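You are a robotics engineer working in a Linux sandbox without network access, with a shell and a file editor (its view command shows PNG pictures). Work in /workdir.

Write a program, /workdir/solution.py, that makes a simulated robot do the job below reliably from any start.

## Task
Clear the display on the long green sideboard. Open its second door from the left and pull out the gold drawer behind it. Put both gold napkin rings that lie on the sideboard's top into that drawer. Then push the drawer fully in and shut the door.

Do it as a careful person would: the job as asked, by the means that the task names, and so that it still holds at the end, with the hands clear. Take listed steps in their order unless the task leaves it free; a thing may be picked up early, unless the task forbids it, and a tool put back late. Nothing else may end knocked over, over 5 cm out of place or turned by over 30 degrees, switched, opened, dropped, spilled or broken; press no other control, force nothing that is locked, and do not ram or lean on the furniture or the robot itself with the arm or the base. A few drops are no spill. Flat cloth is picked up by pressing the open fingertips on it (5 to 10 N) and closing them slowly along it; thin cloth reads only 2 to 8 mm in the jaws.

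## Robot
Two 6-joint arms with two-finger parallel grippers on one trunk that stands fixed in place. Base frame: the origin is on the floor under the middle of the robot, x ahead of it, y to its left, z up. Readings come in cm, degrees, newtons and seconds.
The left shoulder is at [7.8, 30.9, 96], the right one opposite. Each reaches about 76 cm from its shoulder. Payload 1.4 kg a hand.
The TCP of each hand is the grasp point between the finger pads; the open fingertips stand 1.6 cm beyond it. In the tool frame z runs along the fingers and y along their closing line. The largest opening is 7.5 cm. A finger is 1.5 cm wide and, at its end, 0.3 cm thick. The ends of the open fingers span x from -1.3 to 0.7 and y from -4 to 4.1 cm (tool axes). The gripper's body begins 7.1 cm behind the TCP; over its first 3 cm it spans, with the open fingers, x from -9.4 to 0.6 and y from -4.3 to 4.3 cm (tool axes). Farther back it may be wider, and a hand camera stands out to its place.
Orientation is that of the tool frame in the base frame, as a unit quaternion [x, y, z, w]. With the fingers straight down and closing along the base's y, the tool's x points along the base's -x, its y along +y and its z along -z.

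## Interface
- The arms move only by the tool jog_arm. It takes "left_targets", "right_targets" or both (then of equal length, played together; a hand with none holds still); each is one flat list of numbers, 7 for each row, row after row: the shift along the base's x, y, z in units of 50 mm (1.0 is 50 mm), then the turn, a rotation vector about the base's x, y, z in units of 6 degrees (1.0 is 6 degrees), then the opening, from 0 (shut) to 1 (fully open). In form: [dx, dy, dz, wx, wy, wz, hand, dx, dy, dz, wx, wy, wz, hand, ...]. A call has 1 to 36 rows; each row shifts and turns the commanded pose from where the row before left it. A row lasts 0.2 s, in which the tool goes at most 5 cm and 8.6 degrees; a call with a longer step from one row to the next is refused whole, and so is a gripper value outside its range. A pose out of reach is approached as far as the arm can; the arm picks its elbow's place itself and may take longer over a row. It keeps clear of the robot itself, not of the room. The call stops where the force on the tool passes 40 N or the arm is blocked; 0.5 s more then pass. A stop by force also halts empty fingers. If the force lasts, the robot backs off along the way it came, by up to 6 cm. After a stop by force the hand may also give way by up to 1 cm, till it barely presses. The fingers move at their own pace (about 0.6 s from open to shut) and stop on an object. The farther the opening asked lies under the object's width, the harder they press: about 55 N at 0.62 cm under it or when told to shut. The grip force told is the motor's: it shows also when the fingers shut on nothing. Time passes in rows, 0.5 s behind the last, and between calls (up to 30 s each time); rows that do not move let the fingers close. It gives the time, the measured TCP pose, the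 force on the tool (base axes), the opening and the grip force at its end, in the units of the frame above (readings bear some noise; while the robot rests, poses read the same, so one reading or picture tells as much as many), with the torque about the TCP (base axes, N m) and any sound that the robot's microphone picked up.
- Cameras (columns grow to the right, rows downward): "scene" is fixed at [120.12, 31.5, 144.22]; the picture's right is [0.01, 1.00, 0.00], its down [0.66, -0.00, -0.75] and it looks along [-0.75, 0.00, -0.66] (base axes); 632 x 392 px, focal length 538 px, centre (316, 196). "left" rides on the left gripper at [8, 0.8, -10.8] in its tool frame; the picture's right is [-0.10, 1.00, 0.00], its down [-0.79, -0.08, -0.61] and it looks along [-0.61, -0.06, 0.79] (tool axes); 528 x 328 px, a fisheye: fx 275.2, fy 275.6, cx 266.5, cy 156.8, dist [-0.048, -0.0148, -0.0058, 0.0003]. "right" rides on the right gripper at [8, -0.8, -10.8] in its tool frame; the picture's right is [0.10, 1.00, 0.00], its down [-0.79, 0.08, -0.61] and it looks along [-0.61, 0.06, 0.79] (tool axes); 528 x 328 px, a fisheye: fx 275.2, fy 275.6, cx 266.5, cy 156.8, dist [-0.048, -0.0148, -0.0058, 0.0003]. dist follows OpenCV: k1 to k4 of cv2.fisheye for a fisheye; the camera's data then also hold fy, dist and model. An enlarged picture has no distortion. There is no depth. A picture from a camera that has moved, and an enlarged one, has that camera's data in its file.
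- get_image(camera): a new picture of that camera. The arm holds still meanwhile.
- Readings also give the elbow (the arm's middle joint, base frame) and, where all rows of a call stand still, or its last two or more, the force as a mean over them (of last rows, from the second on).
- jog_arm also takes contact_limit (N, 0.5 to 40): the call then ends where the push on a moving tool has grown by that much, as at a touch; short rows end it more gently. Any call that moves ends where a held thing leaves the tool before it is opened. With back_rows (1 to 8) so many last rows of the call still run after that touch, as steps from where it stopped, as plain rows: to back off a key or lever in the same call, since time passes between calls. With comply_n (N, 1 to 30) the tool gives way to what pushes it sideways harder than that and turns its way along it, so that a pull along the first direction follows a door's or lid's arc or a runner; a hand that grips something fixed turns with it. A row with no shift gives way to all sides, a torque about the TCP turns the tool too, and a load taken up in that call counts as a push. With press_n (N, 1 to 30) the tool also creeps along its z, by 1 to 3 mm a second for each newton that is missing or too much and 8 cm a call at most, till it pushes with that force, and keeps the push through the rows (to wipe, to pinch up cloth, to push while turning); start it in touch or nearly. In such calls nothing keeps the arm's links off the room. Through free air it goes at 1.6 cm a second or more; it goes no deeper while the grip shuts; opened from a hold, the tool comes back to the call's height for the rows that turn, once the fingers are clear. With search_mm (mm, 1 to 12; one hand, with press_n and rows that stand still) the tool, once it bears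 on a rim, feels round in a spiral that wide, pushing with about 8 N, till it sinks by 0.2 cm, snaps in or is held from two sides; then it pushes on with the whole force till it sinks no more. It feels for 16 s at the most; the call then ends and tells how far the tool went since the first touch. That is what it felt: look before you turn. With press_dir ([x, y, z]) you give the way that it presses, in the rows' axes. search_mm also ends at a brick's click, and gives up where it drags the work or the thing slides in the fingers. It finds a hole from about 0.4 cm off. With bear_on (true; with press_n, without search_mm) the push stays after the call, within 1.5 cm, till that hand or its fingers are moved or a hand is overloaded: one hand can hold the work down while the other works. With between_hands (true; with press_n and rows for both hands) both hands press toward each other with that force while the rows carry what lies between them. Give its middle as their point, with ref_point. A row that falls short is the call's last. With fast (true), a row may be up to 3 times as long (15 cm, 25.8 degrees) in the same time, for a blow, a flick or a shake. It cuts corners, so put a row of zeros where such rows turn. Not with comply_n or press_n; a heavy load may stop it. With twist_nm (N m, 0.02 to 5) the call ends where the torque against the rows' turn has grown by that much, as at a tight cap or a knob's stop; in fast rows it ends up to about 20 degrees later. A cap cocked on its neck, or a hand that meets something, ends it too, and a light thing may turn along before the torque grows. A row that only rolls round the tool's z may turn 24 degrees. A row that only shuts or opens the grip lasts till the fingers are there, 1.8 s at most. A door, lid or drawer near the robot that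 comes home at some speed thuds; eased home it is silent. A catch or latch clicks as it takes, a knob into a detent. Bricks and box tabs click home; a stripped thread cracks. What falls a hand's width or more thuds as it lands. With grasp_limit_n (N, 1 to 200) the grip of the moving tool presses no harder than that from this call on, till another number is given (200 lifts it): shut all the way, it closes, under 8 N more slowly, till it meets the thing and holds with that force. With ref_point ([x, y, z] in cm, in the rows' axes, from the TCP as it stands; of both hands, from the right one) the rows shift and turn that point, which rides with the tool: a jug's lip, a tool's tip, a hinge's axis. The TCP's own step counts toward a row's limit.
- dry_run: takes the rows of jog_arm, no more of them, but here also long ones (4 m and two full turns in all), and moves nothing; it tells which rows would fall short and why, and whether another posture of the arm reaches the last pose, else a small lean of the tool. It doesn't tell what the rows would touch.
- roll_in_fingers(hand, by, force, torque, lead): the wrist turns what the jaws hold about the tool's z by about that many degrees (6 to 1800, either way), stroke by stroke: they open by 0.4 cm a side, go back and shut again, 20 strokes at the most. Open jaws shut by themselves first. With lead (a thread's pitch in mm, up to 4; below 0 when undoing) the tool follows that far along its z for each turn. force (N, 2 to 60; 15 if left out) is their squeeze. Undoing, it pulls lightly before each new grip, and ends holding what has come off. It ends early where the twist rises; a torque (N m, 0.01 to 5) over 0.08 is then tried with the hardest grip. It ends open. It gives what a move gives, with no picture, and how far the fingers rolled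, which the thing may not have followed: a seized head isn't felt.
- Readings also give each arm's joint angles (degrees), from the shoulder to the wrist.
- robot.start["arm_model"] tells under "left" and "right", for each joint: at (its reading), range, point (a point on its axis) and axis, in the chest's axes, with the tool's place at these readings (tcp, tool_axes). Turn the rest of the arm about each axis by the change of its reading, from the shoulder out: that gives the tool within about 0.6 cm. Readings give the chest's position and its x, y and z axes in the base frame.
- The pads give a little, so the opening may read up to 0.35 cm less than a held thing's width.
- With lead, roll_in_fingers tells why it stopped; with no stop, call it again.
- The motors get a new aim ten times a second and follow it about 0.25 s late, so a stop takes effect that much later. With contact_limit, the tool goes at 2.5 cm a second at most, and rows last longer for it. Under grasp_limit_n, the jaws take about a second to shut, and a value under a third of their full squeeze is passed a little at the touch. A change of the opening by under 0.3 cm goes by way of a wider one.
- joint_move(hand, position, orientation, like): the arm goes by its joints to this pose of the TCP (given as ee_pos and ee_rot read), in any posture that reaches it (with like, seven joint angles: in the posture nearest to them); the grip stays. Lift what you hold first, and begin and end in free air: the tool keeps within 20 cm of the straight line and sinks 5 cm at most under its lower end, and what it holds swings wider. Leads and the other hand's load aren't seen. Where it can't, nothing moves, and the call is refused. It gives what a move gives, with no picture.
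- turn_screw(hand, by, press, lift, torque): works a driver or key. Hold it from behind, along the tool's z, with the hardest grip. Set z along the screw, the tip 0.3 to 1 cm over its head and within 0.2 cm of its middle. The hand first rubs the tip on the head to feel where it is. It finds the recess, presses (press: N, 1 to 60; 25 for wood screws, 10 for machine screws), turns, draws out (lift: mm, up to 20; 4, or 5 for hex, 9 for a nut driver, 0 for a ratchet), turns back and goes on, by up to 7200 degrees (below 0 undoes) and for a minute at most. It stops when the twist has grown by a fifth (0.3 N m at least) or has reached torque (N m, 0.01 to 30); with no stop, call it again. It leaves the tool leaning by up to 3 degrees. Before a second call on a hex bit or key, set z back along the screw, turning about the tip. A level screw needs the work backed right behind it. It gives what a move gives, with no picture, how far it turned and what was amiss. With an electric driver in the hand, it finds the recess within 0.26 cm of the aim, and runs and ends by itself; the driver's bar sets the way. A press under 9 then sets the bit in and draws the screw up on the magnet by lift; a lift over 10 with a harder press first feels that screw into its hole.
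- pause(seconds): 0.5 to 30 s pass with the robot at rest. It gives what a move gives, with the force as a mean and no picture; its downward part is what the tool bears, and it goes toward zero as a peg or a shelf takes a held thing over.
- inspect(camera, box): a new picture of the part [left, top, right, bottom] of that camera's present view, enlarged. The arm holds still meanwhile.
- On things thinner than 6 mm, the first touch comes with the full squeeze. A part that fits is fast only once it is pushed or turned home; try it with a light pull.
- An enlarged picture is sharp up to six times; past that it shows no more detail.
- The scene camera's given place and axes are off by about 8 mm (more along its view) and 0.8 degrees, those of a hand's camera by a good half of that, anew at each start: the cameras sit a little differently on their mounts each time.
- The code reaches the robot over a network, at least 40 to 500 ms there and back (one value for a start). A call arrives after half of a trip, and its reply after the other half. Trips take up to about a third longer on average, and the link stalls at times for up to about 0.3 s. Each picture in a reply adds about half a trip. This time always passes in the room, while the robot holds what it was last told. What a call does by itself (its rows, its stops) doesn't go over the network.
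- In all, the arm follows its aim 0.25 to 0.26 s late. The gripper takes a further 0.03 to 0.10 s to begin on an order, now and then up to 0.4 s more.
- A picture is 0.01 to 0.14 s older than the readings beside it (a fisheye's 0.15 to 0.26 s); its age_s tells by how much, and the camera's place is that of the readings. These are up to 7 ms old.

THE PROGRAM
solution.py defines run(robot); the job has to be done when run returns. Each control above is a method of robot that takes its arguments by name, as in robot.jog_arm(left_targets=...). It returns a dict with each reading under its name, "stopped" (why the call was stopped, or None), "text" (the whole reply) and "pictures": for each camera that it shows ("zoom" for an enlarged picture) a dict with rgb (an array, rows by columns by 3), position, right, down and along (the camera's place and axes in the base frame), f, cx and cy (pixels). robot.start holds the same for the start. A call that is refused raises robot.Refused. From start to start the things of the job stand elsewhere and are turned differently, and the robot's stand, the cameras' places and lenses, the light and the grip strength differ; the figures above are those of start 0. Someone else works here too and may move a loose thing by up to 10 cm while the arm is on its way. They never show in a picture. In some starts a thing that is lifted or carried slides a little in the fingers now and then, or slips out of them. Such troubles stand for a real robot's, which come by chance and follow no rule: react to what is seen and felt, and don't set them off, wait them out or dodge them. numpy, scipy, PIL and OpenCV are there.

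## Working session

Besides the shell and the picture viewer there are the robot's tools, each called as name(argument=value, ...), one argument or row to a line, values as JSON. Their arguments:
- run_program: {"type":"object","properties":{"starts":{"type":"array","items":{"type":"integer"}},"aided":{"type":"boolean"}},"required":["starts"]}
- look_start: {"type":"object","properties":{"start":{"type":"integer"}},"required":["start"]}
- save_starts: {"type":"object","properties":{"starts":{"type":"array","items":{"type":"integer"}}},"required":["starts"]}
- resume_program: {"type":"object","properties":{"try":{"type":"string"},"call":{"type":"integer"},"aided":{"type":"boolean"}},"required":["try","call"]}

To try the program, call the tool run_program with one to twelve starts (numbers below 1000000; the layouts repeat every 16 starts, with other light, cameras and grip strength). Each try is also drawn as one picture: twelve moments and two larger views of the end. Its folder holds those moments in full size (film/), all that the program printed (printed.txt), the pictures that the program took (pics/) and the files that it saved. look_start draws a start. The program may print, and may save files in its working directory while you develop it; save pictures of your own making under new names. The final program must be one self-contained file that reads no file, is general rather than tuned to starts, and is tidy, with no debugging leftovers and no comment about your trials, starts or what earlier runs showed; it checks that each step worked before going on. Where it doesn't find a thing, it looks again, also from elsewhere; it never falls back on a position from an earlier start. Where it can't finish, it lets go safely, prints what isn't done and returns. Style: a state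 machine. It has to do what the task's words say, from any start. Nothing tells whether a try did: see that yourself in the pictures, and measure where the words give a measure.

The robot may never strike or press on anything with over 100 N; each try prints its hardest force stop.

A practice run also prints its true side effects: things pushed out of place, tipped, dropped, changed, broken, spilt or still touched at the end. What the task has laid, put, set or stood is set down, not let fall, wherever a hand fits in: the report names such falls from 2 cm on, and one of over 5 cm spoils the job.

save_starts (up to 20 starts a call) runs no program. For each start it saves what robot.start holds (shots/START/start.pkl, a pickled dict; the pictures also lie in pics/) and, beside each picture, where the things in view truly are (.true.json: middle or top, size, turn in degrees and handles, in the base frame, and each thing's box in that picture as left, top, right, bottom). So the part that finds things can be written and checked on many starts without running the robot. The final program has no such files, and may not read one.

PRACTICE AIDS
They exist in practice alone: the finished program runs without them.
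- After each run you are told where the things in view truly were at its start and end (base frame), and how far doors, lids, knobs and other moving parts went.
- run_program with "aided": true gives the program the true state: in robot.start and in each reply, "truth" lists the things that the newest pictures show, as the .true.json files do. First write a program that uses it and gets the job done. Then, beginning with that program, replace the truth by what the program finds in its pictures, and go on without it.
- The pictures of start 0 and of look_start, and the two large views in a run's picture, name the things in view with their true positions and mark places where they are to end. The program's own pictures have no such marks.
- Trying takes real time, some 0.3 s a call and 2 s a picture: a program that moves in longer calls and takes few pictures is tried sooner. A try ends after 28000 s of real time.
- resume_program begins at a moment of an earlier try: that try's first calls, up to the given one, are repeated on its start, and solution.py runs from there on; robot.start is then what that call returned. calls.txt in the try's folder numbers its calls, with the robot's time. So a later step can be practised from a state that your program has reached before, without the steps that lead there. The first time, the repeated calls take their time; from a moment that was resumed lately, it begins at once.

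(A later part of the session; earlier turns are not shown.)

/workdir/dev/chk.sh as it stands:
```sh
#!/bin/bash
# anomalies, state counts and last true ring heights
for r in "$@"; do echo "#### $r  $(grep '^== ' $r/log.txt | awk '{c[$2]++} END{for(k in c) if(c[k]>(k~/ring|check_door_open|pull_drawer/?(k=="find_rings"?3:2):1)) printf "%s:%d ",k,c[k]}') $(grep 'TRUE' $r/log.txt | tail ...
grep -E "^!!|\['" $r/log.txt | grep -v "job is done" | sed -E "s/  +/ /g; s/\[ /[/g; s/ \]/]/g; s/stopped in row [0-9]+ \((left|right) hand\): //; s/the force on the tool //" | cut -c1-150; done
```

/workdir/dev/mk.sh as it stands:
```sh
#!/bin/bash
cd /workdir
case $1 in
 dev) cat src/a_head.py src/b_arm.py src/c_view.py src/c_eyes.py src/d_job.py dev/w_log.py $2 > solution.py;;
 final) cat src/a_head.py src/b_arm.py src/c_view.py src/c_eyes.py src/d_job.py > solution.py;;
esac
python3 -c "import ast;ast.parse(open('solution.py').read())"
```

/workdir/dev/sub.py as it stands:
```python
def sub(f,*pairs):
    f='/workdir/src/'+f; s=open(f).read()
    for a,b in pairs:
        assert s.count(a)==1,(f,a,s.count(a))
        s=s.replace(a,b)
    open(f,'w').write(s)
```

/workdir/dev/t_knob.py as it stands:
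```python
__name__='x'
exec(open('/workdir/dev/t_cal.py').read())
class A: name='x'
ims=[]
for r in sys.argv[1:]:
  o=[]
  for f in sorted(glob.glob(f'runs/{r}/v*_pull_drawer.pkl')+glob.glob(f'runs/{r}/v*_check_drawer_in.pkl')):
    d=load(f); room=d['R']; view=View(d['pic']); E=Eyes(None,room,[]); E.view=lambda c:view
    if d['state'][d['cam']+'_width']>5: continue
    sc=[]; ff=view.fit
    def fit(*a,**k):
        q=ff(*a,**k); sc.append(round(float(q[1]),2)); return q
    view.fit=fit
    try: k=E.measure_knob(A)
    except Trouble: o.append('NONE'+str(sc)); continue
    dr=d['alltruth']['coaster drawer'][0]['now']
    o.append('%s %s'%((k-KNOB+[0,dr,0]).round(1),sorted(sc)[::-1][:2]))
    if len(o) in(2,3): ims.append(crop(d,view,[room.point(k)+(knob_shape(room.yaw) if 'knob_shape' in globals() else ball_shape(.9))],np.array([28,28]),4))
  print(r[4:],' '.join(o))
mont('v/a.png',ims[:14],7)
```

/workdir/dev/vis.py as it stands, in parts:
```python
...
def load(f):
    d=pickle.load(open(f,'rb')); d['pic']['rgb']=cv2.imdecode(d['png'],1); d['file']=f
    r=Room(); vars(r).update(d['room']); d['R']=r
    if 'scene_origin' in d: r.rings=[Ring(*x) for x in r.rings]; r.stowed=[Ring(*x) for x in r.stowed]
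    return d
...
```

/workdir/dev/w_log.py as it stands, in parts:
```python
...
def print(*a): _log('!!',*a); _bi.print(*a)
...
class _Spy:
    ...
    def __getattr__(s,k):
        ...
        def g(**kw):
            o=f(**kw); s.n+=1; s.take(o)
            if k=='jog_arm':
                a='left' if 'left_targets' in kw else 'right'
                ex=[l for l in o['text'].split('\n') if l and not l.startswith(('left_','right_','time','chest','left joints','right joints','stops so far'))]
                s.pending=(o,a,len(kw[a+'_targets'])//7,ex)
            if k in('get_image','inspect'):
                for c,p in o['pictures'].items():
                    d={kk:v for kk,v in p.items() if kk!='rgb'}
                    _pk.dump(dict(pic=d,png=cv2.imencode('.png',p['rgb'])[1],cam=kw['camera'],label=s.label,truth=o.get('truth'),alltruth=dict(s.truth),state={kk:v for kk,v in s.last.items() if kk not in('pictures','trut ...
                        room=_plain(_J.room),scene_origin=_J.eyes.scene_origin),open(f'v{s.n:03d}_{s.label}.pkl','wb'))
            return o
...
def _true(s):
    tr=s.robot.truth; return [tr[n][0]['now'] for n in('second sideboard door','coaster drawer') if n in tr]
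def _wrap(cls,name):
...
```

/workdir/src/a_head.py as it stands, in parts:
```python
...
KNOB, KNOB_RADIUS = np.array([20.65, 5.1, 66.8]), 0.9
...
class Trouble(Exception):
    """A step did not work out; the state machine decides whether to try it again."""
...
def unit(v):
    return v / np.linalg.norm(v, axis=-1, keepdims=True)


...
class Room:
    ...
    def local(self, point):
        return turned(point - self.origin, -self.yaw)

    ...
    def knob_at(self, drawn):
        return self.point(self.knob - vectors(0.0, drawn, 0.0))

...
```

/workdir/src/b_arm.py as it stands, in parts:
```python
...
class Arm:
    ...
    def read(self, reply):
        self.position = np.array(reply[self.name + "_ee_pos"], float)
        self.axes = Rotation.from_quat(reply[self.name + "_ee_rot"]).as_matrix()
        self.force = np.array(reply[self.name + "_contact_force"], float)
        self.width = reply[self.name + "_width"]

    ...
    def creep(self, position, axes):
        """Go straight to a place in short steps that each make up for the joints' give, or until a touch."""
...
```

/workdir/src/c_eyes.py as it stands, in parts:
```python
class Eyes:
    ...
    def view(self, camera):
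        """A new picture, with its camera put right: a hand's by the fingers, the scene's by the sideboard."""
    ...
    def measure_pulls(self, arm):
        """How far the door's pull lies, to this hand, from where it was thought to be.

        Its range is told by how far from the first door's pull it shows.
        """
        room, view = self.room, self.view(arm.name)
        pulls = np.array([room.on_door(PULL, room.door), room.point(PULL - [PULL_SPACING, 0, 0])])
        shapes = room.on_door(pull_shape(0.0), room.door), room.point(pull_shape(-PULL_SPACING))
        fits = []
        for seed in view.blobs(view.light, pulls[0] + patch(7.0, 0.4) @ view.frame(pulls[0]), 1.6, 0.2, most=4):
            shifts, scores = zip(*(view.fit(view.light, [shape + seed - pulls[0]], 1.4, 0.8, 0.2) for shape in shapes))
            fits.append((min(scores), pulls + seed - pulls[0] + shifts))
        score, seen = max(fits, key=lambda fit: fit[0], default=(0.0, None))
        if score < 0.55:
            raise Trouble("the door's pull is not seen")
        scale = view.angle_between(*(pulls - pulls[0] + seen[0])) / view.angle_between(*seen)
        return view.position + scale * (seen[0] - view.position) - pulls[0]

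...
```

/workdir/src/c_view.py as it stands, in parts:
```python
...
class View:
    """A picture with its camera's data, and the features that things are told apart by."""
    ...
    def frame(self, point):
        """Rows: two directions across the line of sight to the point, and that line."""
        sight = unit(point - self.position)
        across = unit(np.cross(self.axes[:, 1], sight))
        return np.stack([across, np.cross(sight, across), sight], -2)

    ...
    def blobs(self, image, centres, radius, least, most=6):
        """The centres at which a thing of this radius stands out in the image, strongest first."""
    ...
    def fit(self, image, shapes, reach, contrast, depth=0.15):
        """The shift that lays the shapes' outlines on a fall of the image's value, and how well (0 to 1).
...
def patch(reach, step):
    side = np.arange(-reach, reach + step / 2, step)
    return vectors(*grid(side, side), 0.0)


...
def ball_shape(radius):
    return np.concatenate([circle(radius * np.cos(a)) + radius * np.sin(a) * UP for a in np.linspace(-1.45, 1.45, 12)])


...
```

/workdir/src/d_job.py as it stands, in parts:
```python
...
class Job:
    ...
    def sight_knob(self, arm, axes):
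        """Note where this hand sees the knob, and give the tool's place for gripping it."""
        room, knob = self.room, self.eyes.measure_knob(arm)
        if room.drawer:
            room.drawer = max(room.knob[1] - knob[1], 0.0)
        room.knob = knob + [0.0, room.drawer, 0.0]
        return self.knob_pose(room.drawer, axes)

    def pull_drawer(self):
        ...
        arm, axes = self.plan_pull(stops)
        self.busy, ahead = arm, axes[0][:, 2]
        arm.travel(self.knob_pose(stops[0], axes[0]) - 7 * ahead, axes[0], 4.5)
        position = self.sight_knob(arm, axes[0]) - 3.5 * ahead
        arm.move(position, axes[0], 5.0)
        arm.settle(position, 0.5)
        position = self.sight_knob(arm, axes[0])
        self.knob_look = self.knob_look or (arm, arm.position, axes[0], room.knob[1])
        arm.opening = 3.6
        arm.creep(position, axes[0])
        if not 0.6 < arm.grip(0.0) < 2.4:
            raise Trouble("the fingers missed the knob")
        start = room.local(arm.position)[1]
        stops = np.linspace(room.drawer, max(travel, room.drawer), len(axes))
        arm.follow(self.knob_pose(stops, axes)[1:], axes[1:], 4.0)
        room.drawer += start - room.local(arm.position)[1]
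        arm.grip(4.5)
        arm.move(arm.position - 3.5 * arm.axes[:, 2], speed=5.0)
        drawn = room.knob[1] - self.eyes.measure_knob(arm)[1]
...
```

```bash
cd /workdir && cat > dev/t_knob2.py <<'E'
__name__='x'
import sys
exec(open('/workdir/dev/t_cal.py').read())
rows=[]
V={'g.2':(lambda v:v.gold,.2),'g.5':(lambda v:v.gold,.5),'gl.5':(lambda v:v.gold+.5*v.light,.5),'rb.5':(lambda v:v.colours[0]-v.colours[2],.5)}
for r in sys.argv[1:]:
  for f in sorted(glob.glob(f'runs/{r}/v*_pull_drawer.pkl')+glob.glob(f'runs/{r}/v*_knob.pkl'))[:3]:
    d=load(f); room=d['R']; view=View(d['pic']); st=d['state']; c=d['cam']
    if c=='scene' or not 3<st[c+'_width']<5: continue
    dr=d['alltruth']['coaster drawer'][0]['now']
    if dr>5: continue
    knob=room.knob_at(0); 
    places = knob + patch(4.0, 0.25) @ view.frame(knob)
    seed=view.blobs(view.gold + 0.5 * view.light, places, KNOB_RADIUS, 0.02, most=4)[0]
    s0,_=view.fit(view.gold,[seed+ball_shape(.93)],.5,.2,0.0); seed=seed+s0
    rng=np.linalg.norm(seed-view.position); sight=unit(seed-view.position)
    ds=np.arange(-4,6.1,.5); o=''
    for k,(im,cc) in V.items():
        I=im(view); out=np.array([view.fit(I,[seed+dd*sight+ball_shape(.93)],.3,cc,0.0)[1] for dd in ds])
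        b=out.argmax(); far=abs(ds-ds[b])>2.2; w=np.exp((out-out[b])/.02)*~far; m=(w*ds).sum()/w.sum()
        o+=' | %s n%.1f s%.2f d%.2f'%(k,room.local(seed+m*sight)[1],out[b],out[b]-out[far].max())
    print(r[4:],f.split('/')[-1][:4],o)
E
python3 dev/t_knob2.py 023_start42 023_start10 021_start42 022_start41 022_start34 019_start3 019_start7 019_start24 019_start32 019_start39 019_start43 013_start29 013_start30 013_start31
```

```text
start42 v040  | g.2 n5.4 s0.78 d0.06 | g.5 n5.5 s0.44 d0.03 | gl.5 n6.9 s0.67 d0.09 | rb.5 n5.4 s0.48 d0.02
start42 v044  | g.2 n5.5 s0.80 d0.06 | g.5 n5.5 s0.45 d0.02 | gl.5 n6.8 s0.64 d0.07 | rb.5 n5.5 s0.50 d0.02
start42 v053  | g.2 n5.1 s0.77 d0.03 | g.5 n5.1 s0.43 d0.00 | gl.5 n6.8 s0.65 d0.06 | rb.5 n5.0 s0.47 d0.00
start10 v040  | g.2 n5.5 s0.84 d0.16 | g.5 n5.5 s0.50 d0.10 | gl.5 n6.6 s0.64 d0.08 | rb.5 n5.4 s0.55 d0.11
start10 v044  | g.2 n5.5 s0.80 d0.12 | g.5 n5.5 s0.46 d0.05 | gl.5 n6.7 s0.63 d0.10 | rb.5 n5.5 s0.50 d0.06
start10 v054  | g.2 n5.1 s0.77 d0.02 | g.5 n8.9 s0.45 d0.01 | gl.5 n6.7 s0.63 d0.06 | rb.5 n8.9 s0.49 d0.00
start42 v002  | g.2 n5.9 s0.86 d0.14 | g.5 n6.0 s0.54 d0.07 | gl.5 n6.9 s0.70 d0.17 | rb.5 n6.0 s0.58 d0.07
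start42 v005  | g.2 n6.0 s0.82 d0.06 | g.5 n6.1 s0.52 d0.02 | gl.5 n6.9 s0.64 d0.13 | rb.5 n6.1 s0.56 d0.01
start42 v008  | g.2 n6.3 s0.88 d0.16 | g.5 n6.3 s0.58 d0.10 | gl.5 n7.0 s0.74 d0.30 | rb.5 n6.3 s0.62 d0.10
start41 v046  | g.2 n5.6 s0.88 d0.11 | g.5 n5.7 s0.60 d0.19 | gl.5 n6.6 s0.72 d0.15 | rb.5 n5.6 s0.64 d0.16
start41 v050  | g.2 n5.2 s0.87 d0.19 | g.5 n5.3 s0.60 d0.15 | gl.5 n6.1 s0.72 d0.19 | rb.5 n5.3 s0.64 d0.17
start34 v040  | g.2 n4.4 s0.84 d0.15 | g.5 n4.6 s0.52 d0.07 | gl.5 n5.7 s0.65 d0.13 | rb.5 n4.5 s0.56 d0.08
start34 v044  | g.2 n5.1 s0.87 d0.16 | g.5 n5.2 s0.55 d0.12 | gl.5 n5.9 s0.66 d0.18 | rb.5 n5.2 s0.60 d0.14
start34 v049  | g.2 n5.0 s0.86 d0.19 | g.5 n5.1 s0.55 d0.13 | gl.5 n6.0 s0.65 d0.14 | rb.5 n5.0 s0.59 d0.16
start3 v043  | g.2 n6.2 s0.88 d0.11 | g.5 n6.4 s0.58 d0.12 | gl.5 n7.1 s0.67 d0.13 | rb.5 n6.3 s0.63 d0.14
start3 v047  | g.2 n6.0 s0.90 d0.29 | g.5 n6.1 s0.61 d0.18 | gl.5 n6.6 s0.73 d0.23 | rb.5 n6.0 s0.66 d0.20
start7 v039  | g.2 n2.3 s0.85 d0.06 | g.5 n2.4 s0.55 d0.05 | gl.5 n3.4 s0.68 d0.11 | rb.5 n2.3 s0.60 d0.05
start7 v043  | g.2 n2.6 s0.89 d0.09 | g.5 n2.6 s0.60 d0.08 | gl.5 n3.3 s0.73 d0.23 | rb.5 n2.6 s0.65 d0.08
start24 v039  | g.2 n3.0 s0.91 d0.18 | g.5 n3.2 s0.62 d0.20 | gl.5 n3.9 s0.72 d0.19 | rb.5 n3.1 s0.66 d0.20
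start24 v043  | g.2 n3.1 s0.93 d0.32 | g.5 n3.2 s0.66 d0.26 | gl.5 n3.6 s0.77 d0.37 | rb.5 n3.1 s0.71 d0.24
start32 v041  | g.2 n5.7 s0.90 d0.12 | g.5 n5.8 s0.61 d0.14 | gl.5 n6.7 s0.73 d0.10 | rb.5 n5.7 s0.65 d0.14
start32 v045  | g.2 n5.6 s0.93 d0.19 | g.5 n5.7 s0.65 d0.14 | gl.5 n6.4 s0.74 d0.19 | rb.5 n5.6 s0.70 d0.15
start39 v040  | g.2 n4.2 s0.88 d0.21 | g.5 n4.2 s0.59 d0.11 | gl.5 n5.4 s0.71 d0.12 | rb.5 n4.1 s0.63 d0.13
start39 v044  | g.2 n4.5 s0.90 d0.24 | g.5 n4.5 s0.60 d0.12 | gl.5 n5.6 s0.71 d0.16 | rb.5 n4.5 s0.65 d0.13
start43 v036  | g.2 n4.4 s0.90 d0.14 | g.5 n4.6 s0.60 d0.19 | gl.5 n5.4 s0.69 d0.19 | rb.5 n4.5 s0.64 d0.22
start43 v040  | g.2 n4.6 s0.94 d0.30 | g.5 n4.7 s0.65 d0.20 | gl.5 n5.2 s0.76 d0.36 | rb.5 n4.6 s0.70 d0.22
start29 v043  | g.2 n5.8 s0.89 d0.15 | g.5 n5.9 s0.60 d0.18 | gl.5 n6.9 s0.68 d0.10 | rb.5 n5.8 s0.64 d0.18
start29 v047  | g.2 n5.6 s0.91 d0.19 | g.5 n5.7 s0.63 d0.17 | gl.5 n6.4 s0.72 d0.19 | rb.5 n5.6 s0.67 d0.19
start30 v040  | g.2 n6.2 s0.88 d0.17 | g.5 n6.4 s0.57 d0.16 | gl.5 n7.6 s0.70 d0.10 | rb.5 n6.3 s0.61 d0.18
start30 v044  | g.2 n6.5 s0.90 d0.28 | g.5 n6.6 s0.60 d0.15 | gl.5 n7.3 s0.73 d0.20 | rb.5 n6.5 s0.65 d0.17
start31 v043  | g.2 n6.0 s0.86 d0.14 | g.5 n6.0 s0.53 d0.16 | gl.5 n7.1 s0.65 d0.12 | rb.5 n5.9 s0.58 d0.14
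start31 v049  | g.2 n5.9 s0.86 d0.28 | g.5 n6.0 s0.55 d0.16 | gl.5 n6.6 s0.69 d0.20 | rb.5 n5.9 s0.59 d0.18
```

```bash
cd /workdir && cat > /tmp/e.py <<'E'
exec(open('/workdir/dev/sub.py').read())
sub('c_eyes.py',('''        fits = []
        places = knob + patch(4.0, 0.25) @ view.frame(knob)
        for seed in view.blobs(view.gold + 0.5 * view.light, places, KNOB_RADIUS, 0.02, most=4):
            shift, score = view.fit(view.gold, [seed + ball_shape(KNOB_RADIUS + 0.03)], 0.5, 0.2)
            fits.append((score - 0.04 * np.linalg.norm(seed + shift - knob), seed + shift))
        score, knob = max(fits, key=lambda fit: fit[0], default=(0.0, None))
        if score < 0.5:
''','''        shine, fits = view.gold + 0.5 * view.light, []
        for seed in view.blobs(shine, knob + patch(4.0, 0.25) @ view.frame(knob), KNOB_RADIUS, 0.02, most=4):
            shift, score = view.fit(shine, [seed + ball_shape(KNOB_RADIUS - 0.01)], 0.5, 0.5)
            fits.append((score - 0.03 * np.linalg.norm(seed + shift - knob), seed + shift))
        score, knob = max(fits, key=lambda fit: fit[0], default=(0.0, None))
        if score < 0.36:
'''))
sub('d_job.py',('''        arm.opening = 3.6
        arm.creep(position, axes[0])
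''','''        arm.opening = 4.0
        arm.creep(position, axes[0])
        with suppress(Trouble):
            position += np.clip(self.sight_knob(arm, axes[0]) - position, -1.0, 1.0)
        arm.creep(position, axes[0])
'''))
E
python3 /tmp/e.py; dev/mk.sh dev; sed -i 's/^    print(r\[4:\].*//' /dev/null; python3 - <<'E'
import re
s=open('/workdir/dev/t_knob.py').read()
s=s.replace("dr=d['alltruth']['coaster drawer'][0]['now']","dr=d['alltruth']['coaster drawer'][0]['now']").replace("sorted(sc)[::-1][:2]","sorted(sc)[::-1][:2]")
open('/workdir/dev/t_knob.py','w').write(s)
E
python3 dev/t_knob.py $(ls runs | grep -E "^0(13|19|22|23)") 2>&1 | sed -E 's/  +/ /g; s/\[ /[/g' | cut -c1-250
```

```text
start0 [-0.3 0.6 -0.1] [0.7, 0.25] [-0.3 0.5 -0.2] [0.7, 0.18] [-0.1 0.1 -0.5] [0.52, 0.5] [-0.4 0.1 -0.4] [0.71, 0.7]
start23 [-0.5 -1.3 2.1] [0.7, 0.7] [-0.5 -1.8 2. ] [0.72, 0.72] [-0.2 -1.9 2.1] [0.54, 0.29] [-0.3 -1.5 2.1] [0.71, 0.25]
start24 [-0.6 -1.1 0.8] [0.71, 0.71] [-0.6 -1.2 0.7] [0.73, 0.73] [-0.9 -1.5 0.6] [0.56, 0.31] [-0.5 -1.2 0.7] [0.74, 0.27]
start27 [0.3 1.6 -1.1] [0.72, 0.31] [0.4 1.4 -1. ] [0.77, 0.24] [0.8 1.4 -0.9] [0.59, 0.47]
start28 [0.1 0.6 -0.4] [0.67, 0.26] [0. 0.4 -0.5] [0.71, 0.2] [0.1 0.5 -0.4] [0.52, 0.38] [-0. 0.3 -0.5] [0.69, 0.68]
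start29 [0.4 0.9 -0.2] [0.68, 0.23] [0.3 0.7 -0.3] [0.74, 0.18] [0.3 0.7 -0. ] [0.53, 0.39] [0.3 0.7 -0.2] [0.74, 0.24]
start3 [0.2 1.8 -0.6] [0.74, 0.26] [0.5 1.8 -1. ] [0.78, 0.2] [0.4 1.7 -0.5] [0.6, 0.21]
start30 [0.5 1.5 -1.5] [0.7, 0.31] [0.7 1.7 -1.5] [0.74, 0.22] [1.1 1.8 -1.3] [0.57, 0.47] [0.7 1.5 -1.6] [0.74, 0.74]
start31 [-0.5 1.1 -0.2] [0.65, 0.27] [-0.6 1. -0.4] [0.7, 0.23] [-0.3 1. -0.2] [0.51, 0.51] [-0.6 0.9 -0.4] [0.71, 0.27]
start24 [-0.1 -2. 0.8] [0.72, 0.72] [-0.1 -2. 0.7] [0.78, 0.78] [-0.4 -2.4 0.6] [0.59, 0.31] [-0. -2. 0.7] [0.77, 0.77]
start3 [-0.1 0.9 -0.5] [0.67, 0.31] [-0.2 0.9 -0.5] [0.75, 0.28] [0.9 1. -0.5] [0.68, 0.37] [-0.2 0.9 -0.5] [0.74, 0.74]
start32 [-0. 0.7 0.3] [0.73, 0.22] [-0. 0.7 0.3] [0.75, 0.2] [0.4 0.2 0. ] [0.56, 0.46] [-0.1 0.7 0.3] [0.74, 0.24]
start34 [1.4 1.5 -0.7] [0.68, 0.27] [1.7 1.6 -0.6] [0.68, 0.24] [2.9 1.3 -0.8] [0.59, 0.29] [1.7 1.5 -0.6] [0.68, 0.29]
start39 [-0.4 -0.5 2.3] [0.71, 0.2] [-0.3 -0.2 2.6] [0.71, 0.21] [-0.2 -1. 2.4] [0.55, 0.5] [-0.4 -0.3 2.5] [0.71, 0.23]
start42 [-0.4 0.8 -2.2] [0.67, 0.24] [-0.5 1.2 -2. ] [0.66, 0.22] [0.2 0.3 -1.1] [0.71, 0.29] [-0.5 1.2 -2. ] [0.65, 0.21]
start43 [0.8 -0.5 -2.3] [0.7, 0.27] [0.7 -0.4 -2.2] [0.76, 0.27] [0.1 -0.3 -2. ] [0.6, 0.46] [0.7 -0.4 -2.1] [0.78, 0.29]
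start7 [-0.4 -2.4 0. ] [0.69, 0.69] [-0.3 -2.3 0.1] [0.74, 0.74] [-1.3 -2.7 0. ] [0.52, 0.33] [-0.3 -2.4 0.1] [0.75, 0.23]
start10 [0.2 0.9 -1.9] [0.67, 0.26] [0.3 0.9 -2. ] [0.65, 0.25] [-0.1 0.7 -2.3] [0.64, 0.25] [-0.1 0.9 -2. ] [0.64, 0.3] [0.6 0.5 -0.9] [0.73, 0.35] [0.1 0.9 -2.1] [0.66, 0.28]
start34 [0.2 -0.3 2.5] [0.65, 0.22] [0.3 0.1 2.4] [0.66, 0.33] [0.7 0. 2.5] [0.65, 0.26] [0.6 0. 2.2] [0.73, 0.32] [0.9 0.7 1.4] [0.72, 0.35] [0.3 -0. 2.2] [0.69, 0.33]
start41 [0.8 0.7 -1.4] [0.72, 0.71] [0.9 0.5 -1.5] [0.74, 0.74] [1.4 0.7 -1. ] [0.54, 0.4] [0.8 0.4 -1.5] [0.73, 0.72]
start42 [-0.3 0.9 -2.3] [0.68, 0.29] [-0.4 1.2 -2.2] [0.63, 0.24] [-0.7 1. -2.4] [0.65, 0.23] [-0.7 1.1 -2.3] [0.64, 0.21] [-0.8 1. -2.4] [0.66, 0.25] [-0.7 1.2 -2.3] [0.65, 0.21] [-0.7 0.9 -2.4] [0.66, 0.23] [-0.6 1.1 -2.3] [0.66, 0.29] [-0.7 1. -2.
start10 [0.4 0.6 -2. ] [0.64, 0.28] [0.2 0.9 -1.9] [0.63, 0.29] [0. 0.8 -2.1] [0.63, 0.25] [-0. 0.6 -2.1] [0.61, 0.29] [0.2 0.2 -2.3] [0.63, 0.62] [0. 0.8 -2. ] [0.62, 0.28] [-0. 0.9 -2. ] [0.65, 0.27] [0.2 0.8 -2. ] [0.62, 0.3] [0.1 0.7 -2.1] [0.63,
start34 [0.3 -0.3 2.4] [0.65, 0.21] [0.3 0.2 2.3] [0.69, 0.33] [0.9 0.5 1.5] [0.72, 0.35] [0.3 0.1 2.2] [0.7, 0.31]
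start42 [-0.4 1. -2.3] [0.67, 0.29] [-0.3 1.1 -2.3] [0.66, 0.25] [-0.7 0.8 -2.5] [0.65, 0.23] [-0.7 1. -2.3] [0.65, 0.23] [-0.7 0.8 -2.5] [0.65, 0.24] [-0.4 1.6 -1.9] [0.73, 0.73] [-0.5 0.5 -1.7] [0.62, 0.42] [-0.4 1.2 -2.3] [0.66, 0.66]sed: couldn't edit /dev/null: not a regular file
```

```bash
cd /workdir && cat > /tmp/e.py <<'E'
exec(open('/workdir/dev/sub.py').read())
sub('c_eyes.py',('''            shift, score = view.fit(shine, [seed + ball_shape(KNOB_RADIUS - 0.01)], 0.5, 0.5)
            fits.append((score - 0.03 * np.linalg.norm(seed + shift - knob), seed + shift))
        score, knob = max(fits, key=lambda fit: fit[0], default=(0.0, None))
        if score < 0.36:
            raise Trouble("the drawer's knob is not seen")
        return self.room.local(knob)
''','''            seed = seed + view.fit(shine, [seed + ball_shape(KNOB_RADIUS - 0.01)], 0.5, 0.5)[0]
            score = view.fit(view.gold, [seed + ball_shape(KNOB_RADIUS)], 0.1, 0.2, 0.03)[1]
            fits.append((score - 0.04 * np.linalg.norm(seed - knob), seed))
        score, knob = max(fits, key=lambda fit: fit[0], default=(0.0, None))
        if score < 0.45:
            raise Trouble("the drawer's knob is not seen")
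        return self.room.local(knob)
'''))
s=open('/workdir/dev/t_knob.py').read()
s=s.replace("sorted(sc)[::-1][:2]","sorted(sc[1::2])[::-1][:2]")
open('/workdir/dev/t_knob.py','w').write(s)
E
python3 /tmp/e.py; dev/mk.sh dev; python3 dev/t_knob.py $(ls runs | grep -E "^0(13|19|22|23)") 2>&1 | sed -E 's/  +/ /g; s/\[ /[/g' | cut -c1-190
```

```text
start0 [-0.3 0.6 -0.1] [0.89, 0.48] [-0.3 0.5 -0.2] [0.87, 0.51] [-0.1 0.1 -0.5] [0.82, 0.79] [-0.4 0.1 -0.4] [0.86, 0.86]
start23 [-0.5 -1.3 2.1] [0.9, 0.9] [-0.5 -1.8 2. ] [0.89, 0.89] [-0.2 -1.9 2.1] [0.78, 0.27] [-0.3 -1.5 2.1] [0.9, 0.53]
start24 [-0.6 -1.1 0.8] [0.88, 0.88] [-0.6 -1.2 0.7] [0.92, 0.92] [-0.9 -1.5 0.6] [0.81, 0.46] [-0.5 -1.2 0.7] [0.9, 0.54]
start27 [0.3 1.6 -1.1] [0.94, 0.47] [0.4 1.4 -1. ] [0.95, 0.49] [0.8 1.4 -0.9] [0.87, 0.69]
start28 [0.1 0.6 -0.4] [0.85, 0.54] [0. 0.4 -0.5] [0.89, 0.49] [0.1 0.5 -0.4] [0.8, 0.37] [-0. 0.3 -0.5] [0.85, 0.85]
start29 [0.4 0.9 -0.2] [0.89, 0.56] [0.3 0.7 -0.3] [0.91, 0.5] [0.3 0.7 -0. ] [0.8, 0.35] [0.3 0.7 -0.2] [0.91, 0.5]
start3 [0.2 1.8 -0.6] [0.93, 0.56] [0.5 1.8 -1. ] [0.94, 0.5] [0.4 1.7 -0.5] [0.89, 0.23]
start30 [0.5 1.5 -1.5] [0.89, 0.51] [0.7 1.7 -1.5] [0.91, 0.52] [1.1 1.8 -1.3] [0.84, 0.7] [0.7 1.5 -1.6] [0.9, 0.9]
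start31 [-0.5 1.1 -0.2] [0.86, 0.53] [-0.6 1. -0.4] [0.87, 0.54] [-0.3 1. -0.2] [0.78, 0.78] [-0.6 0.9 -0.4] [0.86, 0.53]
start24 [-0.1 -2. 0.8] [0.91, 0.91] [-0.1 -2. 0.7] [0.94, 0.94] [-0.4 -2.4 0.6] [0.8, 0.43] [-0. -2. 0.7] [0.93, 0.93]
start3 [-0.1 0.9 -0.5] [0.88, 0.57] [-0.2 0.9 -0.5] [0.9, 0.56] [0.9 1. -0.5] [0.94, 0.34] [-0.2 0.9 -0.5] [0.9, 0.9]
start32 [-0. 0.7 0.3] [0.9, 0.48] [-0. 0.7 0.3] [0.93, 0.51] [0.4 0.2 0. ] [0.83, 0.45] [-0.1 0.7 0.3] [0.9, 0.55]
start34 [1.4 1.5 -0.7] [0.86, 0.52] [1.7 1.6 -0.6] [0.85, 0.52] [2.9 1.3 -0.8] [0.82, 0.42] [1.7 1.5 -0.6] [0.86, 0.5]
start39 [-0.4 -0.5 2.3] [0.88, 0.29] [-0.3 -0.2 2.6] [0.9, 0.51] [-1. -2.2 1.7] [0.81, 0.81] [-0.4 -0.3 2.5] [0.89, 0.51]
start42 [-0.4 0.8 -2.2] [0.83, 0.42] [-0.5 1.2 -2. ] [0.83, 0.51] [0.2 0.3 -1.1] [0.85, 0.4] [-0.5 1.2 -2. ] [0.78, 0.47]
start43 [0.8 -0.5 -2.3] [0.9, 0.57] [0.7 -0.4 -2.2] [0.94, 0.53] [0.1 -0.3 -2. ] [0.85, 0.7] [0.7 -0.4 -2.1] [0.93, 0.54]
start7 [-0.4 -2.4 0. ] [0.86, 0.86] [-0.3 -2.3 0.1] [0.89, 0.89] [-1.3 -2.7 0. ] [0.77, 0.3] [-0.3 -2.4 0.1] [0.9, 0.52]
start10 [0.2 0.9 -1.9] [0.83, 0.47] [0.3 0.9 -2. ] [0.85, 0.49] [-0.1 0.7 -2.3] [0.78, 0.49] [-0.1 0.9 -2. ] [0.82, 0.47] [0.6 0.5 -0.9] [0.84, 0.27] [0.1 0.9 -2.1] [0.85, 0.5]
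start34 [0.2 -0.3 2.5] [0.84, 0.41] [0.3 0.1 2.4] [0.87, 0.59] [0.7 0. 2.5] [0.86, 0.4] [0.6 0. 2.2] [0.93, 0.53] [0.9 0.7 1.4] [0.93, 0.47] [0.3 -0. 2.2] [0.88, 0.51]
start41 [0.6 0.2 -1.5] [0.88, 0.88] [0.9 0.5 -1.5] [0.88, 0.88] [1.4 0.7 -1. ] [0.73, 0.33] [0.8 0.4 -1.5] [0.87, 0.87]
start42 [-0.3 0.9 -2.3] [0.8, 0.41] [-0.4 1.2 -2.2] [0.76, 0.42] [-0.7 1. -2.4] [0.78, 0.44] [-0.7 1.1 -2.3] [0.73, 0.42] [-0.8 1. -2.4] [0.76, 0.46] [-0.7 1.2 -2.3] [0.77, 0.43] [-0.7 0.9 -
start10 [0.4 0.6 -2. ] [0.84, 0.49] [0.2 0.9 -1.9] [0.81, 0.41] [0. 0.8 -2.1] [0.76, 0.43] [-0. 0.6 -2.1] [0.8, 0.42] [0.2 0.2 -2.3] [0.78, 0.78] [0. 0.8 -2. ] [0.75, 0.42] [-0. 0.9 -2. ] [0
start34 [0.3 -0.3 2.4] [0.84, 0.46] [0.3 0.2 2.3] [0.9, 0.57] [0.9 0.5 1.5] [0.93, 0.38] [0.3 0.1 2.2] [0.91, 0.52]
start42 [-0.4 1. -2.3] [0.78, 0.38] [-0.3 1.1 -2.3] [0.8, 0.42] [-0.7 0.8 -2.5] [0.77, 0.42] [-0.7 1. -2.3] [0.78, 0.42] [-0.7 0.8 -2.5] [0.75, 0.44] [-0.4 1.6 -1.9] [0.84, 0.84] [-0.5 0.5 -
```

run_program(
  starts=[42,10,26],
  aided=true,
)

```text
start 42: the program ran to its end; ended at 362 s after 141 calls; force stops 0; side effects: none; picture: runs/024_start42/film.png
truly, at the start (base frame, cm): second sideboard door middle [66.7, -2.3, 48.4], turned to 0.0 degrees (shut 0.0, open 100.0); napkin ring middle [73.6, 2.0, 77.2], turned 128.0 degrees; napkin ring middle [78.8, 27.2, 77.2], turned -45.0 degrees
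truly, at the end (base frame, cm): second sideboard door middle [66.7, -2.3, 48.4], turned to -0.0 degrees (shut 0.0, open 100.0); coaster drawer middle [89.8, -0.9, 64.8], slid to -0.0 (shut 0.0, open 28.0); napkin ring middle [79.5, 1.5, 65.2], turned 149.0 degrees; napkin ring middle [81.4, -6.0, 65.2], turned -98.0 degrees
truly, parts that move: second sideboard door turns from 0 (shut) to 100 (open) degrees: 0 at the start, 0 to 89.1 on the way, -0 at the end; first sideboard door turns from 0 (shut) to 108 (open) degrees: 0 at the start, 0 to 0 on the way, 0 at the end; napkin drawer slides from 0 (shut) to 280 (open) mm: 0 at the start, 0 to 0 on the way, 0 at the end; coaster drawer slides from 0 (shut) to 280 (open) mm: 0 at the start, 0 to 201.3 on the way, -0 at the end; left lamp price tag turns from -2 (shut) to 150 (open) degrees: -0 at the start, -0 to -0 on the way, -0 at the end; third sideboard door turns from 0 (shut) to 100 (open) degrees: 0 at the start, 0 to 0 on the way, 0 at the end
The job is done.

start 10: the program ran to its end; ended at 321 s after 146 calls; force stops 0; side effects: none; picture: runs/024_start10/film.png
truly, at the start (base frame, cm): second sideboard door middle [66.7, -2.3, 48.4], turned to 0.0 degrees (shut 0.0, open 100.0); napkin ring middle [73.6, 2.0, 77.2], turned 128.0 degrees; napkin ring middle [78.8, 27.2, 77.2], turned -45.0 degrees
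truly, at the end (base frame, cm): second sideboard door middle [66.7, -2.3, 48.4], turned to -0.0 degrees (shut 0.0, open 100.0); coaster drawer middle [89.8, -0.9, 64.8], slid to -0.0 (shut 0.0, open 28.0); napkin ring middle [80.5, 1.2, 65.2], turned 151.0 degrees; napkin ring middle [83.2, -6.4, 65.2], turned -99.0 degrees
truly, parts that move: second sideboard door turns from 0 (shut) to 100 (open) degrees: 0 at the start, 0 to 89.6 on the way, -0 at the end; first sideboard door turns from 0 (shut) to 108 (open) degrees: 0 at the start, 0 to 0 on the way, 0 at the end; coaster drawer slides from 0 (shut) to 280 (open) mm: 0 at the start, 0 to 205.4 on the way, -0 at the end; napkin drawer slides from 0 (shut) to 280 (open) mm: 0 at the start, 0 to 0 on the way, 0 at the end; left lamp price tag turns from -2 (shut) to 150 (open) degrees: -0 at the start, -0 to -0 on the way, -0 at the end; third sideboard door turns from 0 (shut) to 100 (open) degrees: 0 at the start, 0 to 0 on the way, 0 at the end
The job is done.

start 26: the program ran to its end; ended at 348 s after 153 calls; force stops 0; side effects: none; picture: runs/024_start26/film.png
truly, at the start (base frame, cm): second sideboard door middle [66.7, -2.3, 48.4], turned to 0.0 degrees (shut 0.0, open 100.0); napkin ring middle [73.6, 2.0, 77.2], turned 128.0 degrees; napkin ring middle [78.8, 27.2, 77.2], turned -45.0 degrees
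truly, at the end (base frame, cm): second sideboard door middle [66.7, -2.3, 48.4], turned to -0.0 degrees (shut 0.0, open 100.0)
truly, parts that move: second sideboard door turns from 0 (shut) to 100 (open) degrees: 0 at the start, 0 to 89.2 on the way, -0 at the end; first sideboard door turns from 0 (shut) to 108 (open) degrees: 0 at the start, 0 to 0 on the way, 0 at the end; coaster drawer slides from 0 (shut) to 280 (open) mm: 0 at the start, 0 to 208.3 on the way, -0 at the end; napkin drawer slides from 0 (shut) to 280 (open) mm: 0 at the start, 0 to 0 on the way, 0 at the end; left lamp price tag turns from -2 (shut) to 150 (open) degrees: -0 at the start, -0 to -0 on the way, -0 at the end; third sideboard door turns from 0 (shut) to 100 (open) degrees: 0 at the start, 0 to 0 on the way, 0 at the end
The job is done.
```

```bash
cd /workdir && for r in 024_start42 024_start10 024_start26; do echo "### $r"; awk '/== pull_drawer/{p=1} /== find_rings/{p=0} p' runs/$r/log.txt | sed -E 's/  +/ /g; s/\[ /[/g' | cut -c1-110 | sed -n '4,23p'; done; dev/chk.sh runs/024*
```

```text
### 024_start42
 -- measure_knob #41 [20.84 5.92 64.52] 
 #42 106s r n=5 [21.9 1.9 65.6] lag [-0.4 0.1 0.9] F [2. -7. 7.] w 4.5 t86 e48 
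 #43 107s r n=1 [22.5 1.9 64.6] lag [-0.2 0.1 0.7] F [3. -6. 5.] w 4.5 t85 e47 
 -- measure_knob #45 [20.79 6.33 64.6 ] 
 #46 111s r n=3 [22.1 2.7 64.7] lag [-0.3 0.2 0.8] F [2. -6. 5.] w 4.0 t86 e43 
 #47 112s r n=3 [22. 3.3 64.7] lag [-0.3 0.1 1. ] F [2. -6. 5.] w 4.0 t86 e40 
 #48 114s r n=3 [21.7 4.1 64.5] lag [-0.2 0.1 0.9] F [1. -4. 5.] w 4.0 t86 e34 
 #49 116s r n=3 [21.4 4.8 64.3] lag [-0.2 0.1 0.8] F [2. -4. 4.] w 4.0 t86 e27 
 #50 117s r n=3 [21. 5.6 64.4] lag [-0.3 0.2 0.7] F [2. -5. 5.] w 4.0 t86 e20 
 -- measure_knob #52 [20.8 6.51 64.48] 
 #53 121s r n=3 [21.1 5.6 64.3] lag [-0.2 0.2 0.6] F [1. -4. 4.] w 1.67 t86 e20 
 #54 128s r n=30 [21.2 -16. 65.6] lag [0.1 2.3 1.6] F [1. 4. -0.] w 1.58 t60 e97 
 #55 130s r n=3 [21.3 -17.7 64.2] lag [0.2 0.6 0.3] F [-0. 0. -2.] w 4.5 t56 e98 
 #56 131s r n=3 [22.7 -20.8 64.6] lag [0.5 -0.1 -0.8] F [-1. 3. -7.] w 4.5 t54 e105 
 -- measure_knob #58 [20.64 -14.5 65.31] 
 #59 136s r n=5 [22.9 -20.8 71.3] lag [-0. 0.1 -0.5] F [-1. 1. -4.] w 4.5 t55 e113 
 end pull_drawer cpu 1.6 door 90.5 drawer 21.6 true [89.1, 20.12]
== pull_drawer #59
 #60 143s r n=32 [22.4 -12. 81.3] lag [0.1 0.4 0.9] F [3. -5. 1.] w 7.5 t22 e45 
 -- survey #62 [[(([15.9, 10.8, 74.5]), 'flat')], []] orn [([-10., 23.])] co [([37., -2.])] TRUE [([17.6, 9.7,
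### 024_start10
 -- measure_knob #40 [20.65 6.35 64.53] 
 #41 92s r n=6 [21.8 2.4 65.6] lag [-0.4 0.2 0.9] F [3. -7. 6.] w 4.51 t86 e46 
 #42 93s r n=1 [22.3 2.1 64.4] lag [-0.2 -0. 0.5] F [2. -5. 4.] w 4.51 t85 e46 
 -- measure_knob #44 [20.92 5.99 64.42] 
 #45 96s r n=3 [22. 3. 64.7] lag [-0.2 0.1 0.9] F [1. -5. 6.] w 4.0 t86 e41 
 #46 97s r n=3 [21.7 3.6 64.2] lag [-0.2 0.1 0.8] F [2. -4. 5.] w 4.0 t86 e36 
 #47 98s r n=3 [21.5 4.3 64.3] lag [-0.2 0.1 0.8] F [1. -5. 5.] w 4.0 t86 e32 
 #48 99s r n=3 [21.1 5.3 64.4] lag [-0.3 0.1 0.9] F [0. -2. 2.] w 4.0 t86 e24 
 -- measure_knob #50 [20.75 6.57 64.62] 
 #51 102s r n=2 [21. 5.8 64.6] lag [-0.3 0.2 1. ] F [-1. 0. -0.] w 4.0 t86 e19 
 #52 103s r n=3 [21. 5.8 64.6] lag [-0.3 0.2 1. ] F [1. -1. 3.] w 1.65 t86 e19 
 #53 110s r n=30 [21.1 -16. 65.8] lag [-0.2 2.2 1.8] F [2. 5. -2.] w 1.71 t60 e97 
 #54 111s r n=3 [21.2 -17.9 64.3] lag [-0. 0.3 0.3] F [0. 1. 1.] w 4.51 t56 e98 
 #55 113s r n=4 [22.5 -21.3 64.6] lag [0.3 -0.4 -0.8] F [-1. 3. -6.] w 4.51 t54 e107 
 -- measure_knob #57 [20.49 -14.89 65.25] 
 #58 116s r n=4 [23. -21.4 71.2] lag [0.1 0.1 -0.5] F [-2. 3. -7.] w 4.51 t55 e114 
 end pull_drawer cpu 1.4 door 90.5 drawer 21.8 true [89.6, 20.53]
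== pull_drawer #58
 #59 122s r n=31 [22.5 -12.3 80.8] lag [0.2 0.3 0.4] F [-0. 3. 1.] w 7.5 t21 e47 
 -- survey #61 [[(([16.1, 10. , 74.8]), 'flat')], []] orn [([-10., 23.])] co [([37., -2.])] TRUE [([17.6, 9.7,
### 024_start26
 -- measure_knob #42 [21.08 6.1 64.59] 
 #43 93s r n=5 [22.7 2.2 65.6] lag [-0.2 0.2 0.8] F [3. -6. 6.] w 4.5 t86 e48 
 #44 94s r n=1 [22.9 2.1 64.7] lag [-0.2 0.1 0.7] F [1. -3. 1.] w 4.5 t85 e46 
 -- measure_knob #46 [21.07 6.2 64.59] 
 #47 96s r n=3 [22.6 2.9 64.8] lag [-0.2 0.2 0.9] F [1. -5. 5.] w 4.0 t86 e42 
 #48 98s r n=3 [22.2 3.8 64.6] lag [-0.2 0.2 0.9] F [3. -6. 6.] w 4.0 t86 e36 
 #49 99s r n=3 [21.9 4.5 64.4] lag [-0.2 0.2 0.8] F [2. -5. 4.] w 4.0 t86 e30 
 #50 100s r n=4 [21.4 5.3 64.4] lag [-0.2 0.2 0.7] F [-1. -2. 3.] w 4.0 t86 e22 
 -- measure_knob #52 [20.88 6.61 64.66] 
 #53 103s r n=2 [21.3 5.8 64.5] lag [-0.2 0.2 0.6] F [1. -3. 4.] w 4.0 t86 e17 
 #54 104s r n=3 [21.2 5.7 64.3] lag [-0.3 0.1 0.5] F [-0. 1. -0.] w 1.65 t85 e17 
 #55 111s r n=30 [21.4 -16.6 65.6] lag [0. 1.8 1.3] F [2. 4. -4.] w 1.67 t59 e99 
 #56 112s r n=3 [21.3 -18. 64.7] lag [-0.1 0.4 0.4] F [-0. 1. -1.] w 4.47 t56 e99 
 #57 114s r n=4 [22.9 -21.2 65.1] lag [0.4 -0.3 -0.8] F [-0. 1. -4.] w 4.47 t54 e108 
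 -- measure_knob #59 [20.84 -15.27 65.29] 
 #60 117s r n=5 [23.2 -21.4 72. ] lag [0.1 -0. -0.4] F [-1. 1. -4.] w 4.47 t55 e115 
 end pull_drawer cpu 1.6 door 90.5 drawer 22.2 true [89.2, 20.76]
== pull_drawer #60
 #61 122s r n=19 [22.2 -12.8 80.8] lag [-0.1 -0.1 0.4] F [5. -10. -0.] w 7.47 t21 e45 
 -- survey #63 [[(([16.6, 10.4, 74.7]), 'flat')], []] orn [([-10., 23.])] co [([37., -2.])] TRUE [([17.7, 9.5,
#### runs/024_start10  pick_ring:4   [[18.2, -3.9, 65.2], [25.9, -1.2, 65.2]]
 #115 225s l n=8 [11.3 5.2 65.9] lag [0. 0. 0.] F [2. 2. -1.] w 0.0 t73 e43 ['heard: thud', 'changed ']
 #116 227s l n=11 [11.3 5.2 65.9] lag [0. 0. 0.] F [1. 1. -1.] w 0.0 t73 e44 ['changed ']
 #117 229s l n=17 [11.1 5. 65.5] lag [0. 0. 0.] F [2. 3. -3.] w 0.0 t74 e44 ['changed ']
 #134 287s r n=24 [17.1 -3.3 72.] lag [-0. 0.2 0.3] F [-0. 1. 2.] w 0.0 t71 e72 ['heard: click']
 #140 305s r n=6 [22.9 1.3 72.5] lag [0. 0. 0.] F [1. -3. 2.] w 0.0 t72 e67 ['changed']
 #141 306s r n=17 [22.9 1.3 72.5] lag [0. 0. 0.] F [1. -3. 1.] w 0.0 t72 e67 ['changed']
#### runs/024_start26  shut_door:2 pick_ring:3 check_door_shut:2   [[18.1, -4.9, 65.2], [25.8, -1.7, 65.2]]
 #100 186s l n=6 [24.6 -2.6 67.3] lag [0. 0. 0.] F [3. 7. -2.] w 4.31 t52 e26 ['changed ']
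 #115 230s r n=6 [26. 6. 65.8] lag [0. 0. 0.] F [1. -2. 1.] w 0.0 t74 e32 ['changed']
 #116 232s r n=17 [26. 6. 65.6] lag [0. 0. 0.] F [-0. -2. 1.] w 0.0 t74 e33 ['changed']
 #130 279s r n=24 [17. -2.7 72.2] lag [-0.1 0.2 0.5] F [-0. 0. -1.] w 0.0 t72 e69 ['heard: click']
 #135 295s r n=6 [22.7 1.1 72.5] lag [0. 0. 0.] F [-1. -1. 0.] w 0.0 t72 e66 ['changed']
 #136 297s r n=13 [22.5 1.1 72.4] lag [0. 0. 0.] F [1. -0. 0.] w 0.0 t71 e65 ['changed']
 #147 332s l n=8 [6.1 -0.3 71.5] lag [0. 0. 0.] F [1. 2. 2.] w 0.0 t70 e82 ['changed ']
 #148 336s l n=12 [6.3 -0.4 70.9] lag [0. 0. 0.] F [-1. 0. 1.] w 0.0 t68 e81 ['changed']
#### runs/024_start42  pick_ring:3   [[18.1, -4.5, 65.2], [25.6, -2.6, 65.2]]
 #113 260s l n=6 [11. 5.1 66.] lag [0. 0. 0.] F [2. 2. -2.] w 0.0 t74 e45 ['changed ']
 #114 263s l n=17 [10.9 5. 65.5] lag [0. 0. 0.] F [5. 8. -6.] w 0.0 t74 e44 ['changed ']
 #130 326s r n=24 [17. -2.8 72.3] lag [-0.1 0.2 0.6] F [-2. 1. 0.] w 0.0 t72 e70 ['heard: click']
 #135 343s r n=6 [22.8 1.3 72.6] lag [0. 0. 0.] F [2. -3. 2.] w 0.0 t72 e67 ['changed']
 #136 345s r n=12 [22.8 1.3 72.6] lag [0. 0. 0.] F [1. -3. 1.] w 0.0 t72 e67 ['changed']
```

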